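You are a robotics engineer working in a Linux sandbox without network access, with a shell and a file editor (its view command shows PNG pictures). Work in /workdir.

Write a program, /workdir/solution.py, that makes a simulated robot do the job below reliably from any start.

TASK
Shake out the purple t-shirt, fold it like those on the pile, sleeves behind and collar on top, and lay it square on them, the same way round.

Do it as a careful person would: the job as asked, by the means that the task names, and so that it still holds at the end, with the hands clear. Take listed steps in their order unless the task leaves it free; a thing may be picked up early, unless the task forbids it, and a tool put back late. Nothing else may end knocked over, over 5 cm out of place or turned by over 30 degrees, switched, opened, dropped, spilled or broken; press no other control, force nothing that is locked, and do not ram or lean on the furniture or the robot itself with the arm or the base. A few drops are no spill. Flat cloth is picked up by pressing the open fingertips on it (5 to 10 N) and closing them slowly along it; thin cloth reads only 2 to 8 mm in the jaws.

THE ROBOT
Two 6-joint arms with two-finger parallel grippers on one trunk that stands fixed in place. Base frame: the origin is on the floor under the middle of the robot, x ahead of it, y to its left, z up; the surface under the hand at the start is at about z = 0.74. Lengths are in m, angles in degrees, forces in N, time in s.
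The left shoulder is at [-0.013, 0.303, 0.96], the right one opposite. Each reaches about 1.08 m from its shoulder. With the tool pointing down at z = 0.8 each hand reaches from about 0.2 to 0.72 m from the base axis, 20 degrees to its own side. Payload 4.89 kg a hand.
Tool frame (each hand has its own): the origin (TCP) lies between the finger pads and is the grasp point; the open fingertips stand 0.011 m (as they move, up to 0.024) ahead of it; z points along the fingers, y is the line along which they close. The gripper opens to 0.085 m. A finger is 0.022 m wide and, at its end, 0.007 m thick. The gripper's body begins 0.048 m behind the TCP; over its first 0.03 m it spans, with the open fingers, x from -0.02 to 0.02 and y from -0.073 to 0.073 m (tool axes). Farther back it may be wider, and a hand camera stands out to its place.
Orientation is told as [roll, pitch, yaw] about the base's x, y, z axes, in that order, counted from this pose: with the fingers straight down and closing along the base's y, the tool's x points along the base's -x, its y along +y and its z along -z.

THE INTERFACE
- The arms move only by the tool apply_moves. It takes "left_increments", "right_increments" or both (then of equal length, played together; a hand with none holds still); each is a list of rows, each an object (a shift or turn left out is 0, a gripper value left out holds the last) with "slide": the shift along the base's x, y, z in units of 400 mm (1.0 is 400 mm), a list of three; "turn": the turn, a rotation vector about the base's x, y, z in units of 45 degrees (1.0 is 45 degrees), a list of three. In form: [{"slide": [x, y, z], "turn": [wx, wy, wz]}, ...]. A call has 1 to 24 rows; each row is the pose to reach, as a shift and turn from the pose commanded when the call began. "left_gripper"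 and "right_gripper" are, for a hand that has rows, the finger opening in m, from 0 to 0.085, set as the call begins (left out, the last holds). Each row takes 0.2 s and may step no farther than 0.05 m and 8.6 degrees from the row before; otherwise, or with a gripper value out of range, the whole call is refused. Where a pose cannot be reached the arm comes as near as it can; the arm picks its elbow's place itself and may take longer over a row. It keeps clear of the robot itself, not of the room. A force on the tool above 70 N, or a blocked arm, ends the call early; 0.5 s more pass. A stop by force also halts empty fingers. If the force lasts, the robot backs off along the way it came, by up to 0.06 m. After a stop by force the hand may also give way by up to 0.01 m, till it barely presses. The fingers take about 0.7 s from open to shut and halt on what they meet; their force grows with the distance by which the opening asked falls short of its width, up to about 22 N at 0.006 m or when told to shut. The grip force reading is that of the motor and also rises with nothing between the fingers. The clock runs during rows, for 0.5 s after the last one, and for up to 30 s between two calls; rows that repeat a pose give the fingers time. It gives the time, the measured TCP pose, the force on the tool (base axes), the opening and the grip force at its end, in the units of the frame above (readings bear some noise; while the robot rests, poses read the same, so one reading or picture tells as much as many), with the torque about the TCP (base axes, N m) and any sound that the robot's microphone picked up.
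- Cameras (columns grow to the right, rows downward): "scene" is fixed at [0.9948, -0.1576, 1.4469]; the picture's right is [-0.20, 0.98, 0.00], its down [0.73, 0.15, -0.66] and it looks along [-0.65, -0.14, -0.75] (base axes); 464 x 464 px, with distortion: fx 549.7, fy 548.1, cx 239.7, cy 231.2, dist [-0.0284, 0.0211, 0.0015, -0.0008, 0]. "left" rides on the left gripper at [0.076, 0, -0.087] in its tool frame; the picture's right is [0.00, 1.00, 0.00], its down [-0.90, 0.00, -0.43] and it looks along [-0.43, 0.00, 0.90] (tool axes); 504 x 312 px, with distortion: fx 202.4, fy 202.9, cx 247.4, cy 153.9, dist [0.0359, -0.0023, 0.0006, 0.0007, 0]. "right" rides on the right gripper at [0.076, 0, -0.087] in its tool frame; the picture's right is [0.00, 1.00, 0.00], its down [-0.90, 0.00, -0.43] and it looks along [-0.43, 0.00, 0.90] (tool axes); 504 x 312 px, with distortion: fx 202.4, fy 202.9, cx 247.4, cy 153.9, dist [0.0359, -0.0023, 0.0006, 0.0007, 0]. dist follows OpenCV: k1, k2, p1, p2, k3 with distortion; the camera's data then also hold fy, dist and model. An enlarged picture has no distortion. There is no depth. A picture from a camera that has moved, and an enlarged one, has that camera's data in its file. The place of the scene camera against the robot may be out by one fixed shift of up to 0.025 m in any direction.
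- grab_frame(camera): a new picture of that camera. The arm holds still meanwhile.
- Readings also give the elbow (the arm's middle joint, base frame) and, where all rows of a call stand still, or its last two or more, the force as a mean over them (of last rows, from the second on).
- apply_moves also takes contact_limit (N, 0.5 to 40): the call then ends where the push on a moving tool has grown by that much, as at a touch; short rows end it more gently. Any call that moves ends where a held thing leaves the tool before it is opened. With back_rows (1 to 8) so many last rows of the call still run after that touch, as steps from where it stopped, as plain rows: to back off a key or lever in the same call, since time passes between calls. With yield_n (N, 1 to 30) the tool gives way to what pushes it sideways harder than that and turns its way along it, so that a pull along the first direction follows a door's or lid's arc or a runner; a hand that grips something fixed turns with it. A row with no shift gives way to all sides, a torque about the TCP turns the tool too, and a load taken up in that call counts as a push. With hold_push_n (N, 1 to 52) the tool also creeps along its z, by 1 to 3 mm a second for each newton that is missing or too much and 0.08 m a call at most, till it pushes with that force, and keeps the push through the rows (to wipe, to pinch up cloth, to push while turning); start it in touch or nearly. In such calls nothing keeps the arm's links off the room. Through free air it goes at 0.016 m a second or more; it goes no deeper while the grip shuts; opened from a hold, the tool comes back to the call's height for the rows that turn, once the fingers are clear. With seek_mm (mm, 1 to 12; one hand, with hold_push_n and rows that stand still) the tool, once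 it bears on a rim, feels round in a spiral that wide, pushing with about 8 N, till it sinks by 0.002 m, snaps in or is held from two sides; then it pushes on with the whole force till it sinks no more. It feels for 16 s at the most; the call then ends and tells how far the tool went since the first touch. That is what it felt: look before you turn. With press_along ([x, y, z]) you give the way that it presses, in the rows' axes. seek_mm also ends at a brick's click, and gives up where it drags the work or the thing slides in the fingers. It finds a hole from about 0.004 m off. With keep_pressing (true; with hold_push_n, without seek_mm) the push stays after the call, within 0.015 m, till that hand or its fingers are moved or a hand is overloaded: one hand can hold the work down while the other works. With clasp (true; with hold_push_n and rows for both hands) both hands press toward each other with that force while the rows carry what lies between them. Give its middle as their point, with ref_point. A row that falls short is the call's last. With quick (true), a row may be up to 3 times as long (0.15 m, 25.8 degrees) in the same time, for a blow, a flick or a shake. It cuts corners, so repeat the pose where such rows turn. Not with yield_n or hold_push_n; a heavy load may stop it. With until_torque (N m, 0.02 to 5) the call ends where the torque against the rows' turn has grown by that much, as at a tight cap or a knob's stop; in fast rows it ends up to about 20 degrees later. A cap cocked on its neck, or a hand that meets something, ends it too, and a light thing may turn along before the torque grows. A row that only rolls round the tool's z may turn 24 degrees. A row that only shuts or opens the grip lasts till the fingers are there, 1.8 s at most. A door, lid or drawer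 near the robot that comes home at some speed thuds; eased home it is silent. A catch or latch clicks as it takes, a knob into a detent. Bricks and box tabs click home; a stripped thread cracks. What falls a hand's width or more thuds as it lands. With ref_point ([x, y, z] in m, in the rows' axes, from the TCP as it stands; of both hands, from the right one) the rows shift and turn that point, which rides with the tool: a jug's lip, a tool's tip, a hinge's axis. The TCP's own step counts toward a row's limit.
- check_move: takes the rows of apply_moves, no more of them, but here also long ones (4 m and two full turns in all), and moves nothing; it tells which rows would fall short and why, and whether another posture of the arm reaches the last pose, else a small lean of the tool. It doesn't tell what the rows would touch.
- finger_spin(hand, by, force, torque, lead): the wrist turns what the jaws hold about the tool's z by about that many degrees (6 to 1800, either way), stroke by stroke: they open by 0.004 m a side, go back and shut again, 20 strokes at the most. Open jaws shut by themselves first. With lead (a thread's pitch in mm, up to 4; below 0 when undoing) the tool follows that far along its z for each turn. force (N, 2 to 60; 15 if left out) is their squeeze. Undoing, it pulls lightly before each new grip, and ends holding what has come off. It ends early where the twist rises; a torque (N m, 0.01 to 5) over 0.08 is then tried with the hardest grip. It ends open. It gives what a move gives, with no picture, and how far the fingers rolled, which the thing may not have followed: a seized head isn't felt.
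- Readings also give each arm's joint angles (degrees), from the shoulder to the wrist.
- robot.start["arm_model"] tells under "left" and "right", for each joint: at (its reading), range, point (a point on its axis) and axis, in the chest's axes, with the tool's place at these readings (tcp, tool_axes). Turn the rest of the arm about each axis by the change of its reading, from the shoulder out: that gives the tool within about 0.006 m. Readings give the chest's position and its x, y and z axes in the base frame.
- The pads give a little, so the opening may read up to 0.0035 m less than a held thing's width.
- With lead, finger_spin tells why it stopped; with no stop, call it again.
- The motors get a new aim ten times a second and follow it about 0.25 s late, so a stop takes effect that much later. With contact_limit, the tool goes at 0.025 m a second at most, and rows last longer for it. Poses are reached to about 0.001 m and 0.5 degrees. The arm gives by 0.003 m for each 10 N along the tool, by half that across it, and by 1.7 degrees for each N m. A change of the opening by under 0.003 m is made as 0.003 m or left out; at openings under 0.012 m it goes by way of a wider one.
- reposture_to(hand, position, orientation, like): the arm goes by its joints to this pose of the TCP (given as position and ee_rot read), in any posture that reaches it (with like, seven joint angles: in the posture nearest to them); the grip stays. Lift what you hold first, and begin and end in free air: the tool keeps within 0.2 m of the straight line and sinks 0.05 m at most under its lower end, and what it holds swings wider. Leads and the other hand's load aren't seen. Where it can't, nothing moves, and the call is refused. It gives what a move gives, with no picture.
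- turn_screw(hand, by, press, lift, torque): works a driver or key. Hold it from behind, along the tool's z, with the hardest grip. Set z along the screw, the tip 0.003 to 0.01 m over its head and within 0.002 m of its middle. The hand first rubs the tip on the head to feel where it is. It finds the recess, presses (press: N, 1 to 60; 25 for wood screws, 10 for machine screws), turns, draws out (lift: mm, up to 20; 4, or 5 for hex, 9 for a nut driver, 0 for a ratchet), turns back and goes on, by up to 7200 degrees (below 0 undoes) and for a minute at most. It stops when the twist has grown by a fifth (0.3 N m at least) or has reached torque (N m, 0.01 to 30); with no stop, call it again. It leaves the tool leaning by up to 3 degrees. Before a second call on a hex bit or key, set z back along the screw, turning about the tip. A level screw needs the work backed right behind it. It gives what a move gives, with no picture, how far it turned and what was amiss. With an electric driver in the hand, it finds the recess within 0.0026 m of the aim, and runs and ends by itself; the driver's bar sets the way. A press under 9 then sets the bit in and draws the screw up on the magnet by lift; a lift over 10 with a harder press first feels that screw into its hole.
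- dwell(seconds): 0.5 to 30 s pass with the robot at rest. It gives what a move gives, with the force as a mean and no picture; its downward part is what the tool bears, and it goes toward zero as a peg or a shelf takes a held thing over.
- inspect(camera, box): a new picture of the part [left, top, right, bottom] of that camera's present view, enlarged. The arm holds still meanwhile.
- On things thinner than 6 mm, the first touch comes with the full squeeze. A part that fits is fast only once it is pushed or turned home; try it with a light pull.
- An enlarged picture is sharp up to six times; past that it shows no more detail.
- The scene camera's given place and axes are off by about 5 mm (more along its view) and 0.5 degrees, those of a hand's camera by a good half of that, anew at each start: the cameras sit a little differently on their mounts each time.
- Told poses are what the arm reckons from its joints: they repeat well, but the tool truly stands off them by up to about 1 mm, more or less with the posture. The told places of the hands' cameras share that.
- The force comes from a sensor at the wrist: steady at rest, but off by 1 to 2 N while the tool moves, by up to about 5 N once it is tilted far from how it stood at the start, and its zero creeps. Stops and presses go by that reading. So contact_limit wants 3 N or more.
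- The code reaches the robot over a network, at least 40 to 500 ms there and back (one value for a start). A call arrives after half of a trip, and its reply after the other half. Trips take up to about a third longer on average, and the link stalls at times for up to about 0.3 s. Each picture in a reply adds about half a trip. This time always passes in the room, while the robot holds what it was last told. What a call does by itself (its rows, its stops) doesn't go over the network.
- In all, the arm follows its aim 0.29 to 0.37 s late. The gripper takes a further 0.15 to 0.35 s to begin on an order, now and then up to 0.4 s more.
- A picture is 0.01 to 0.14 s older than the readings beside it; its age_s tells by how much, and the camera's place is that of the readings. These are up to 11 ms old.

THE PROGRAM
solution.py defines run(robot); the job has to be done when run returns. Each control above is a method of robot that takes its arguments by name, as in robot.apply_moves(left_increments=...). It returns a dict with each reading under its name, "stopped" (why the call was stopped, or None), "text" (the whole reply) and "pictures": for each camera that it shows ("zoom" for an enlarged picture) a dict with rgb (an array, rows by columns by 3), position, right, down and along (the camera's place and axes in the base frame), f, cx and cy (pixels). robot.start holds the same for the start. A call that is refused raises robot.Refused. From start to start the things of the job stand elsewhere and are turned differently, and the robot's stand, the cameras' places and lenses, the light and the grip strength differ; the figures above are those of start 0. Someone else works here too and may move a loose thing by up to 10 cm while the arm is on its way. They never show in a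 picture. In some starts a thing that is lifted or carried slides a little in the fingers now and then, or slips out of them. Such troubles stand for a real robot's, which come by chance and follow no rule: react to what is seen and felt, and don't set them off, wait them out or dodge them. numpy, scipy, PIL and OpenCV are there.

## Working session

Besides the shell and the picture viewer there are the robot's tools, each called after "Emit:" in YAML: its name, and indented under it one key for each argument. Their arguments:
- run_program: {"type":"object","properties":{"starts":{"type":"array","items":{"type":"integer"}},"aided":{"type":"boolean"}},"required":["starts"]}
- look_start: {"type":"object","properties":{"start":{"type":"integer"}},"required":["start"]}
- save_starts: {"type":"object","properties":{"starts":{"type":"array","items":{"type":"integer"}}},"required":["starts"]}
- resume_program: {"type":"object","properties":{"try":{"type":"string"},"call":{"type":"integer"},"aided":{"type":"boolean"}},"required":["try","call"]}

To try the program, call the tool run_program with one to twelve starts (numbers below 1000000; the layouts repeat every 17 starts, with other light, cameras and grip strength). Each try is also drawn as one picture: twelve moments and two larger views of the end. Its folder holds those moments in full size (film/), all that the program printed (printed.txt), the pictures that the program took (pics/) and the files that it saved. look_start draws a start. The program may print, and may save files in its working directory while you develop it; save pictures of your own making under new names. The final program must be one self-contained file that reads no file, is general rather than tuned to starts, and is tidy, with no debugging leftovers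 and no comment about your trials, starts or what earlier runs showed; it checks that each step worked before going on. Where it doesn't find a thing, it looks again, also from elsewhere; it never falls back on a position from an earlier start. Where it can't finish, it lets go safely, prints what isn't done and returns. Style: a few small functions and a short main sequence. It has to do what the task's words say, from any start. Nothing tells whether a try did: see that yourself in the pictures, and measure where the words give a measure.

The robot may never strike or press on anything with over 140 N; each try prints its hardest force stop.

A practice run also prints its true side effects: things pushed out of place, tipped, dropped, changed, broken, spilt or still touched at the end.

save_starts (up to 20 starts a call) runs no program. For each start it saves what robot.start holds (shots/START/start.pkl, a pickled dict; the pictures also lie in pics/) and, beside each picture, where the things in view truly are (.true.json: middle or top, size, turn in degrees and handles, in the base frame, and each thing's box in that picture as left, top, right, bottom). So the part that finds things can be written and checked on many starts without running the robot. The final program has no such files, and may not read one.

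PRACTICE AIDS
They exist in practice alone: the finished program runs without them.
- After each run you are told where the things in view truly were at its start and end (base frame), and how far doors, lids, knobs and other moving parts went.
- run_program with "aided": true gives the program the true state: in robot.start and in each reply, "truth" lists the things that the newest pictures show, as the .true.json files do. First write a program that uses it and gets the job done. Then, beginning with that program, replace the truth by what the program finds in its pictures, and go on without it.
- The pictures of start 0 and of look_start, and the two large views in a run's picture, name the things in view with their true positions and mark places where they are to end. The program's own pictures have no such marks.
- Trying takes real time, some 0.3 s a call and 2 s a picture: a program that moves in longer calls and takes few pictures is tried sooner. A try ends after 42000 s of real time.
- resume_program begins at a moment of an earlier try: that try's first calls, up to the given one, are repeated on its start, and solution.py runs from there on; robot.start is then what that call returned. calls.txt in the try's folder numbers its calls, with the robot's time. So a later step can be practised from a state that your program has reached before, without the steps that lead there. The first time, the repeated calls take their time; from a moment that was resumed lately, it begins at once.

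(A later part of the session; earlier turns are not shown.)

Emit:
run_program:
  starts: [0,1,2,3,4,5,6,7,8,9,10,11]
  aided: true

```text
start 0: the program ran to its end; ended at 16 s after 10 calls; force stops 0; side effects: none; picture: runs/027_start0/film.png
truly, at the start (base frame, m): purple t-shirt middle [0.731, -0.352, 0.775], its own corners (two of the hem, then the upper outer ends) [[0.767, -0.326, 0.741], [0.746, -0.375, 0.742], [0.656, -0.44, 0.741], [0.718, -0.283, 0.741]], the middle of its top edge [0.71, -0.372, 0.796], 18% lying open; folded pink t-shirt middle [0.453, -0.656, 0.771], turned -153.0 degrees; folded yellow t-shirt middle [0.45, -0.659, 0.75], turned -154.0 degrees
truly, at the end (base frame, m): purple t-shirt middle [0.731, -0.352, 0.775], its own corners (two of the hem, then the upper outer ends) [[0.767, -0.326, 0.741], [0.746, -0.375, 0.742], [0.656, -0.44, 0.741], [0.718, -0.283, 0.741]], the middle of its top edge [0.71, -0.372, 0.796], 18% lying open; folded pink t-shirt middle [0.453, -0.656, 0.771], turned -153.0 degrees; folded yellow t-shirt middle [0.45, -0.659, 0.75], turned -154.0 degrees

start 1: the program ran to its end; ended at 16 s after 10 calls; force stops 0; side effects: none; picture: runs/027_start1/film.png
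truly, at the start (base frame, m): purple t-shirt middle [0.669, 0.165, 0.772], its own corners (two of the hem, then the upper outer ends) [[0.59, 0.159, 0.741], [0.662, 0.168, 0.741], [0.718, 0.066, 0.741], [0.614, 0.241, 0.741]], the middle of its top edge [0.753, 0.141, 0.745], 20% lying open; folded pink t-shirt middle [0.685, -0.235, 0.771], turned -121.0 degrees; washing tub middle [0.624, 0.552, 0.782], turned -97.0 degrees; folded yellow t-shirt middle [0.682, -0.236, 0.75], turned -122.0 degrees
truly, at the end (base frame, m): purple t-shirt middle [0.669, 0.165, 0.772], its own corners (two of the hem, then the upper outer ends) [[0.59, 0.159, 0.741], [0.662, 0.168, 0.741], [0.718, 0.066, 0.741], [0.614, 0.241, 0.741]], the middle of its top edge [0.753, 0.141, 0.745], 20% lying open; folded pink t-shirt middle [0.685, -0.235, 0.771], turned -121.0 degrees; washing tub middle [0.624, 0.552, 0.782], turned -97.0 degrees; folded yellow t-shirt middle [0.682, -0.236, 0.75], turned -122.0 degrees

start 2: the program ran to its end; ended at 15 s after 10 calls; force stops 0; side effects: none; picture: runs/027_start2/film.png
truly, at the start (base frame, m): purple t-shirt middle [0.678, -0.335, 0.775], its own corners (two of the hem, then the upper outer ends) [[0.642, -0.361, 0.741], [0.663, -0.312, 0.742], [0.752, -0.247, 0.741], [0.69, -0.404, 0.741]], the middle of its top edge [0.699, -0.315, 0.796], 19% lying open; folded pink t-shirt middle [0.417, -0.608, 0.771], turned -134.0 degrees; folded yellow t-shirt middle [0.417, -0.613, 0.75], turned -135.0 degrees
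truly, at the end (base frame, m): purple t-shirt middle [0.678, -0.335, 0.775], its own corners (two of the hem, then the upper outer ends) [[0.642, -0.361, 0.741], [0.663, -0.312, 0.742], [0.752, -0.247, 0.741], [0.69, -0.404, 0.741]], the middle of its top edge [0.699, -0.315, 0.796], 19% lying open; folded pink t-shirt middle [0.417, -0.608, 0.771], turned -134.0 degrees; folded yellow t-shirt middle [0.417, -0.613, 0.75], turned -135.0 degrees

start 3: the program ran to its end; ended at 18 s after 10 calls; force stops 0; side effects: none; picture: runs/027_start3/film.png
truly, at the start (base frame, m): purple t-shirt middle [0.716, 0.218, 0.775], its own corners (two of the hem, then the upper outer ends) [[0.723, 0.262, 0.741], [0.743, 0.212, 0.742], [0.726, 0.102, 0.741], [0.658, 0.258, 0.741]], the middle of its top edge [0.715, 0.188, 0.796], 18% lying open; washing tub middle [0.711, 0.566, 0.782], turned -110.0 degrees; folded pink t-shirt middle [0.706, -0.168, 0.771], turned -120.0 degrees; folded yellow t-shirt middle [0.704, -0.168, 0.75], turned -121.0 degrees
truly, at the end (base frame, m): purple t-shirt middle [0.716, 0.218, 0.775], its own corners (two of the hem, then the upper outer ends) [[0.723, 0.262, 0.741], [0.743, 0.212, 0.742], [0.726, 0.102, 0.741], [0.658, 0.258, 0.741]], the middle of its top edge [0.715, 0.188, 0.796], 18% lying open; folded pink t-shirt middle [0.706, -0.168, 0.771], turned -120.0 degrees; folded yellow t-shirt middle [0.704, -0.168, 0.75], turned -121.0 degrees; washing tub middle [0.711, 0.566, 0.782], turned -110.0 degrees

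start 4: the program ran to its end; ended at 15 s after 10 calls; force stops 0; side effects: none; picture: runs/027_start4/film.png
truly, at the start (base frame, m): purple t-shirt middle [0.696, -0.387, 0.775], its own corners (two of the hem, then the upper outer ends) [[0.732, -0.361, 0.741], [0.71, -0.411, 0.742], [0.621, -0.476, 0.741], [0.683, -0.318, 0.741]], the middle of its top edge [0.675, -0.408, 0.796], 18% lying open; folded pink t-shirt middle [0.442, -0.67, 0.771], turned -123.0 degrees; folded yellow t-shirt middle [0.447, -0.672, 0.75], turned -124.0 degrees
truly, at the end (base frame, m): purple t-shirt middle [0.696, -0.387, 0.775], its own corners (two of the hem, then the upper outer ends) [[0.732, -0.361, 0.741], [0.71, -0.411, 0.742], [0.621, -0.476, 0.741], [0.683, -0.318, 0.741]], the middle of its top edge [0.675, -0.408, 0.796], 18% lying open; folded pink t-shirt middle [0.442, -0.67, 0.771], turned -123.0 degrees; folded yellow t-shirt middle [0.447, -0.672, 0.75], turned -124.0 degrees

start 5: the program ran to its end; ended at 17 s after 10 calls; force stops 0; side effects: none; picture: runs/027_start5/film.png
truly, at the start (base frame, m): purple t-shirt middle [0.616, 0.168, 0.775], its own corners (two of the hem, then the upper outer ends) [[0.623, 0.212, 0.741], [0.643, 0.162, 0.742], [0.626, 0.052, 0.741], [0.558, 0.208, 0.741]], the middle of its top edge [0.615, 0.138, 0.796], 18% lying open; washing tub middle [0.602, 0.562, 0.782], turned -78.0 degrees; folded pink t-shirt middle [0.585, -0.243, 0.771], turned -71.0 degrees; folded yellow t-shirt middle [0.589, -0.245, 0.75], turned -72.0 degrees
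truly, at the end (base frame, m): purple t-shirt middle [0.616, 0.168, 0.775], its own corners (two of the hem, then the upper outer ends) [[0.623, 0.212, 0.741], [0.643, 0.162, 0.742], [0.626, 0.052, 0.741], [0.558, 0.208, 0.741]], the middle of its top edge [0.615, 0.138, 0.796], 18% lying open; folded pink t-shirt middle [0.585, -0.243, 0.771], turned -71.0 degrees; washing tub middle [0.602, 0.562, 0.782], turned -78.0 degrees; folded yellow t-shirt middle [0.589, -0.245, 0.75], turned -72.0 degrees

start 6: the program ran to its end; ended at 15 s after 10 calls; force stops 0; side effects: none; picture: runs/027_start6/film.png
truly, at the start (base frame, m): purple t-shirt middle [0.696, -0.25, 0.772], its own corners (two of the hem, then the upper outer ends) [[0.636, -0.199, 0.741], [0.693, -0.243, 0.741], [0.661, -0.354, 0.741], [0.711, -0.158, 0.741]], the middle of its top edge [0.739, -0.327, 0.745], 20% lying open; folded pink t-shirt middle [0.38, -0.522, 0.771], turned -121.0 degrees; folded yellow t-shirt middle [0.384, -0.524, 0.75], turned -122.0 degrees
truly, at the end (base frame, m): purple t-shirt middle [0.696, -0.25, 0.772], its own corners (two of the hem, then the upper outer ends) [[0.636, -0.199, 0.741], [0.693, -0.243, 0.741], [0.661, -0.354, 0.741], [0.711, -0.158, 0.741]], the middle of its top edge [0.739, -0.327, 0.745], 20% lying open; folded pink t-shirt middle [0.38, -0.522, 0.771], turned -121.0 degrees; folded yellow t-shirt middle [0.384, -0.524, 0.75], turned -122.0 degrees

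start 7: the program ran to its end; ended at 15 s after 10 calls; force stops 0; side effects: none; picture: runs/027_start7/film.png
truly, at the start (base frame, m): purple t-shirt middle [0.666, 0.242, 0.775], its own corners (two of the hem, then the upper outer ends) [[0.659, 0.198, 0.741], [0.639, 0.248, 0.742], [0.657, 0.357, 0.741], [0.724, 0.202, 0.741]], the middle of its top edge [0.667, 0.271, 0.796], 19% lying open; washing tub middle [0.638, 0.634, 0.782], turned -99.0 degrees; folded pink t-shirt middle [0.668, -0.132, 0.771], turned -75.0 degrees; folded yellow t-shirt middle [0.673, -0.131, 0.75], turned -76.0 degrees
truly, at the end (base frame, m): purple t-shirt middle [0.666, 0.242, 0.775], its own corners (two of the hem, then the upper outer ends) [[0.659, 0.198, 0.741], [0.639, 0.248, 0.742], [0.657, 0.357, 0.741], [0.724, 0.202, 0.741]], the middle of its top edge [0.667, 0.271, 0.796], 19% lying open; folded pink t-shirt middle [0.668, -0.132, 0.771], turned -75.0 degrees; folded yellow t-shirt middle [0.673, -0.131, 0.75], turned -76.0 degrees; washing tub middle [0.638, 0.634, 0.782], turned -99.0 degrees

start 8: the program ran to its end; ended at 14 s after 10 calls; force stops 0; side effects: none; picture: runs/027_start8/film.png
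truly, at the start (base frame, m): purple t-shirt middle [0.677, -0.331, 0.772], its own corners (two of the hem, then the upper outer ends) [[0.738, -0.382, 0.741], [0.68, -0.338, 0.741], [0.713, -0.227, 0.741], [0.663, -0.423, 0.741]], the middle of its top edge [0.635, -0.254, 0.745], 20% lying open; folded pink t-shirt middle [0.412, -0.58, 0.771], turned -113.0 degrees
truly, at the end (base frame, m): purple t-shirt middle [0.677, -0.331, 0.772], its own corners (two of the hem, then the upper outer ends) [[0.738, -0.382, 0.741], [0.68, -0.338, 0.741], [0.713, -0.227, 0.741], [0.663, -0.423, 0.741]], the middle of its top edge [0.635, -0.254, 0.745], 20% lying open; folded pink t-shirt middle [0.412, -0.58, 0.771], turned -113.0 degrees; folded yellow t-shirt middle [0.412, -0.586, 0.75], turned -114.0 degrees

start 9: the program ran to its end; ended at 13 s after 10 calls; force stops 0; side effects: none; picture: runs/027_start9/film.png
truly, at the start (base frame, m): purple t-shirt middle [0.677, -0.331, 0.772], its own corners (two of the hem, then the upper outer ends) [[0.738, -0.382, 0.741], [0.68, -0.338, 0.741], [0.713, -0.227, 0.741], [0.663, -0.423, 0.741]], the middle of its top edge [0.635, -0.254, 0.745], 20% lying open; folded pink t-shirt middle [0.452, -0.6, 0.771], turned -121.0 degrees; folded yellow t-shirt middle [0.456, -0.602, 0.75], turned -122.0 degrees
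truly, at the end (base frame, m): purple t-shirt middle [0.677, -0.331, 0.772], its own corners (two of the hem, then the upper outer ends) [[0.738, -0.382, 0.741], [0.68, -0.338, 0.741], [0.713, -0.227, 0.741], [0.663, -0.423, 0.741]], the middle of its top edge [0.635, -0.254, 0.745], 20% lying open; folded pink t-shirt middle [0.452, -0.6, 0.771], turned -121.0 degrees; folded yellow t-shirt middle [0.456, -0.602, 0.75], turned -122.0 degrees

start 10: the program ran to its end; ended at 14 s after 10 calls; force stops 0; side effects: none; picture: runs/027_start10/film.png
truly, at the start (base frame, m): purple t-shirt middle [0.719, 0.215, 0.772], its own corners (two of the hem, then the upper outer ends) [[0.64, 0.209, 0.741], [0.712, 0.218, 0.741], [0.768, 0.116, 0.741], [0.664, 0.291, 0.741]], the middle of its top edge [0.803, 0.191, 0.745], 20% lying open; washing tub middle [0.735, 0.61, 0.782], turned -99.0 degrees; folded pink t-shirt middle [0.748, -0.168, 0.771], turned -75.0 degrees; folded yellow t-shirt middle [0.753, -0.167, 0.75], turned -76.0 degrees
truly, at the end (base frame, m): purple t-shirt middle [0.719, 0.215, 0.772], its own corners (two of the hem, then the upper outer ends) [[0.64, 0.209, 0.741], [0.712, 0.218, 0.741], [0.768, 0.116, 0.741], [0.664, 0.291, 0.741]], the middle of its top edge [0.803, 0.191, 0.745], 20% lying open; folded pink t-shirt middle [0.748, -0.168, 0.771], turned -75.0 degrees; folded yellow t-shirt middle [0.753, -0.167, 0.75], turned -76.0 degrees

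start 11: the program ran to its end; ended at 15 s after 10 calls; force stops 0; side effects: none; picture: runs/027_start11/film.png
truly, at the start (base frame, m): purple t-shirt middle [0.731, -0.281, 0.775], its own corners (two of the hem, then the upper outer ends) [[0.767, -0.255, 0.741], [0.746, -0.305, 0.742], [0.656, -0.37, 0.741], [0.718, -0.212, 0.741]], the middle of its top edge [0.71, -0.302, 0.796], 18% lying open; folded pink t-shirt middle [0.447, -0.571, 0.771], turned -147.0 degrees; folded yellow t-shirt middle [0.44, -0.579, 0.75], turned -148.0 degrees
truly, at the end (base frame, m): purple t-shirt middle [0.731, -0.281, 0.775], its own corners (two of the hem, then the upper outer ends) [[0.767, -0.255, 0.741], [0.746, -0.305, 0.742], [0.656, -0.37, 0.741], [0.718, -0.212, 0.741]], the middle of its top edge [0.71, -0.302, 0.796], 18% lying open; folded pink t-shirt middle [0.447, -0.571, 0.771], turned -147.0 degrees; folded yellow t-shirt middle [0.44, -0.579, 0.75], turned -148.0 degrees
```

Emit:
run_program:
  starts: [12,13,14,15,16]
  aided: true

```text
start 12: the program ran to its end; ended at 14 s after 10 calls; force stops 0; side effects: none; picture: runs/028_start12/film.png
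truly, at the start (base frame, m): purple t-shirt middle [0.731, -0.281, 0.775], its own corners (two of the hem, then the upper outer ends) [[0.767, -0.255, 0.741], [0.746, -0.305, 0.742], [0.656, -0.37, 0.741], [0.718, -0.212, 0.741]], the middle of its top edge [0.71, -0.302, 0.796], 18% lying open; folded pink t-shirt middle [0.477, -0.58, 0.771], turned -113.0 degrees; folded yellow t-shirt middle [0.476, -0.586, 0.75], turned -114.0 degrees
truly, at the end (base frame, m): purple t-shirt middle [0.731, -0.281, 0.775], its own corners (two of the hem, then the upper outer ends) [[0.767, -0.255, 0.741], [0.746, -0.305, 0.742], [0.656, -0.37, 0.741], [0.718, -0.212, 0.741]], the middle of its top edge [0.71, -0.302, 0.796], 18% lying open; folded pink t-shirt middle [0.477, -0.58, 0.771], turned -113.0 degrees; folded yellow t-shirt middle [0.476, -0.586, 0.75], turned -114.0 degrees

start 13: the program ran to its end; ended at 15 s after 10 calls; force stops 0; side effects: none; picture: runs/028_start13/film.png
truly, at the start (base frame, m): purple t-shirt middle [0.696, -0.321, 0.772], its own corners (two of the hem, then the upper outer ends) [[0.636, -0.269, 0.741], [0.693, -0.314, 0.741], [0.661, -0.425, 0.741], [0.711, -0.228, 0.741]], the middle of its top edge [0.739, -0.397, 0.745], 20% lying open; folded pink t-shirt middle [0.454, -0.589, 0.771], turned -115.0 degrees; folded yellow t-shirt middle [0.456, -0.593, 0.75], turned -116.0 degrees
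truly, at the end (base frame, m): purple t-shirt middle [0.696, -0.321, 0.772], its own corners (two of the hem, then the upper outer ends) [[0.636, -0.269, 0.741], [0.693, -0.314, 0.741], [0.661, -0.425, 0.741], [0.711, -0.228, 0.741]], the middle of its top edge [0.739, -0.397, 0.745], 20% lying open; folded pink t-shirt middle [0.454, -0.589, 0.771], turned -115.0 degrees; folded yellow t-shirt middle [0.456, -0.593, 0.75], turned -116.0 degrees

start 14: the program ran to its end; ended at 14 s after 10 calls; force stops 0; side effects: none; picture: runs/028_start14/film.png
truly, at the start (base frame, m): purple t-shirt middle [0.696, -0.321, 0.772], its own corners (two of the hem, then the upper outer ends) [[0.636, -0.269, 0.741], [0.693, -0.314, 0.741], [0.661, -0.425, 0.741], [0.711, -0.228, 0.741]], the middle of its top edge [0.739, -0.397, 0.745], 20% lying open; folded pink t-shirt middle [0.405, -0.557, 0.771], turned -134.0 degrees; folded yellow t-shirt middle [0.405, -0.562, 0.75], turned -135.0 degrees
truly, at the end (base frame, m): purple t-shirt middle [0.696, -0.321, 0.772], its own corners (two of the hem, then the upper outer ends) [[0.636, -0.269, 0.741], [0.693, -0.314, 0.741], [0.661, -0.425, 0.741], [0.711, -0.228, 0.741]], the middle of its top edge [0.739, -0.397, 0.745], 20% lying open; folded pink t-shirt middle [0.405, -0.557, 0.771], turned -134.0 degrees; folded yellow t-shirt middle [0.405, -0.562, 0.75], turned -135.0 degrees

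start 15: the program ran to its end; ended at 16 s after 10 calls; force stops 0; side effects: none; picture: runs/028_start15/film.png
truly, at the start (base frame, m): purple t-shirt middle [0.616, 0.142, 0.775], its own corners (two of the hem, then the upper outer ends) [[0.609, 0.098, 0.741], [0.589, 0.148, 0.742], [0.607, 0.257, 0.741], [0.674, 0.102, 0.741]], the middle of its top edge [0.617, 0.171, 0.796], 19% lying open; folded pink t-shirt middle [0.621, -0.225, 0.771], turned -115.0 degrees; washing tub middle [0.586, 0.518, 0.782], turned -91.0 degrees; folded yellow t-shirt middle [0.62, -0.225, 0.75], turned -116.0 degrees
truly, at the end (base frame, m): purple t-shirt middle [0.616, 0.142, 0.775], its own corners (two of the hem, then the upper outer ends) [[0.609, 0.098, 0.741], [0.589, 0.148, 0.742], [0.607, 0.257, 0.741], [0.674, 0.102, 0.741]], the middle of its top edge [0.617, 0.171, 0.796], 19% lying open; washing tub middle [0.586, 0.518, 0.782], turned -91.0 degrees; folded pink t-shirt middle [0.621, -0.225, 0.771], turned -115.0 degrees; folded yellow t-shirt middle [0.62, -0.225, 0.75], turned -116.0 degrees

start 16: the program ran to its end; ended at 13 s after 10 calls; force stops 0; side effects: none; picture: runs/028_start16/film.png
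truly, at the start (base frame, m): purple t-shirt middle [0.713, -0.229, 0.775], its own corners (two of the hem, then the upper outer ends) [[0.677, -0.255, 0.741], [0.698, -0.206, 0.742], [0.788, -0.141, 0.741], [0.726, -0.298, 0.741]], the middle of its top edge [0.734, -0.208, 0.796], 19% lying open; folded pink t-shirt middle [0.463, -0.52, 0.771], turned -105.0 degrees; folded yellow t-shirt middle [0.461, -0.527, 0.75], turned -107.0 degrees
truly, at the end (base frame, m): purple t-shirt middle [0.713, -0.229, 0.775], its own corners (two of the hem, then the upper outer ends) [[0.677, -0.255, 0.741], [0.698, -0.206, 0.742], [0.788, -0.141, 0.741], [0.726, -0.298, 0.741]], the middle of its top edge [0.734, -0.208, 0.796], 19% lying open; folded pink t-shirt middle [0.463, -0.52, 0.771], turned -105.0 degrees; folded yellow t-shirt middle [0.461, -0.527, 0.75], turned -107.0 degrees
```

```bash
cd /workdir; ls; ls dev runs keep; wc -l dev/c*.py dev/hook.py; cat dev/surv.py; cat dev/b.py
```

```text
__pycache__
dev
keep
pics
runs
shots
solution.py
start0
v
dev:
b.py
c1_arms.py
c2_see.py
c3_spread.py
c4_fold.py
col.py
e1.py
e2.py
e3.py
e4.py
e5.py
e6.py
e7.py
fitc.py
fitc2.py
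fitc3.py
fitc4.py
geo.py
heaps.py
hook.py
lay.py
lib0.py
lib1.py
lib2.py
mk.py
mk5.py
mock0.py
mock1.py
mock2.py
mocks.sh
ov.py
ov2.py
seq.py
surv.py
t_face.py
t_flat.py
t_hem.py
t_map.py
t_place.py
t_reach.py
t_rel.py
t_survey.py
t_tub.py
t_wall.py
t_why.py
t_why2.py
t_why3.py
tb.py
tile.py
tops.py
vs.py
ws.py
x1.py
x2.py
x3.py
x4.py
x5.py
xp.py

keep:
dev_025

runs:
003_start1
004_start1
004_start15
004_start5
005_start1
007_start1
007_start103
007_start120
007_start137
007_start154
007_start171
007_start18
007_start188
007_start35
007_start52
007_start69
007_start86
009_start1
009_start103
009_start120
009_start18
009_start23
009_start35
009_start40
009_start52
009_start57
009_start6
009_start69
009_start86
010_start1
010_start18
010_start23
010_start40
010_start57
010_start6
011_start0
011_start10
011_start11
011_start12
011_start13
011_start2
011_start3
011_start4
011_start5
011_start7
011_start8
011_start9
012_start1
012_start14
012_start15
012_start16
012_start21
012_start22
012_start24
012_start27
012_start29
012_start6
013_start1
013_start6
014_start0
014_start1
014_start10
014_start13
014_start16
014_start2
014_start3
014_start4
014_start5
014_start6
014_start7
014_start8
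015_start2
017_start17
017_start18
017_start19
017_start20
017_start21
017_start22
017_start23
017_start24
017_start25
017_start26
017_start28
017_start29
019_start205
019_start30
019_start32
019_start33
019_start34
019_start37
019_start38
019_start41
019_start42
019_start44
019_start46
019_start74
020_start34
021_start34
022_start34
023_start42
025_start31
025_start36
025_start39
025_start43
025_start45
025_start47
025_start49
025_start55
025_start58
025_start61
025_start63
025_start91
026_start43
027_start0
027_start1
027_start10
027_start11
027_start2
027_start3
027_start4
027_start5
027_start6
027_start7
027_start8
027_start9
028_start12
028_start13
028_start14
028_start15
028_start16
  401 dev/c1_arms.py
  197 dev/c2_see.py
  254 dev/c3_spread.py
  183 dev/c4_fold.py
   11 dev/col.py
   89 dev/hook.py
 1135 total
import glob,re,geo
def survey(k):
    """the folder of the newest run of layout k, and its first look and three survey pictures"""
    d=[d for d in sorted(glob.glob('/workdir/runs/0[12]*_start*')) if int(d.split('start')[1])%17==k and d.split('/')[-1][:3] not in('010','013','014','015','020','021','022') and d.split('/')[-1][:3]<'023' and len(glob.glob(d+'/pics/*.png'))>8][-1]
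    P=[geo.load(f) for f in sorted(f for f in glob.glob(d+'/pics/*.png') if '000_' not in f)[:8]]
    if d.split('/')[-1][:3] in('011','012'): return d,[P[0],P[3],P[1],P[4]]
    c=int(re.search(r'see purple 1 call (\d+)',open(d+'/log.txt').read())[1]); n=[k+1 for k,l in enumerate(open(d+'/calls.txt')) if 'grab_frame' in l].index(c)
    return d,P[n:n+4]
import sys; sys.path.insert(0,'/workdir/dev'); import mk
F=['c1_arms.py','c2_see.py','c3_spread.py','c4_fold.py','hook.py']
def build(V={},extra=[]): mk.build(F+extra,V)
if __name__=='__main__': build()
```

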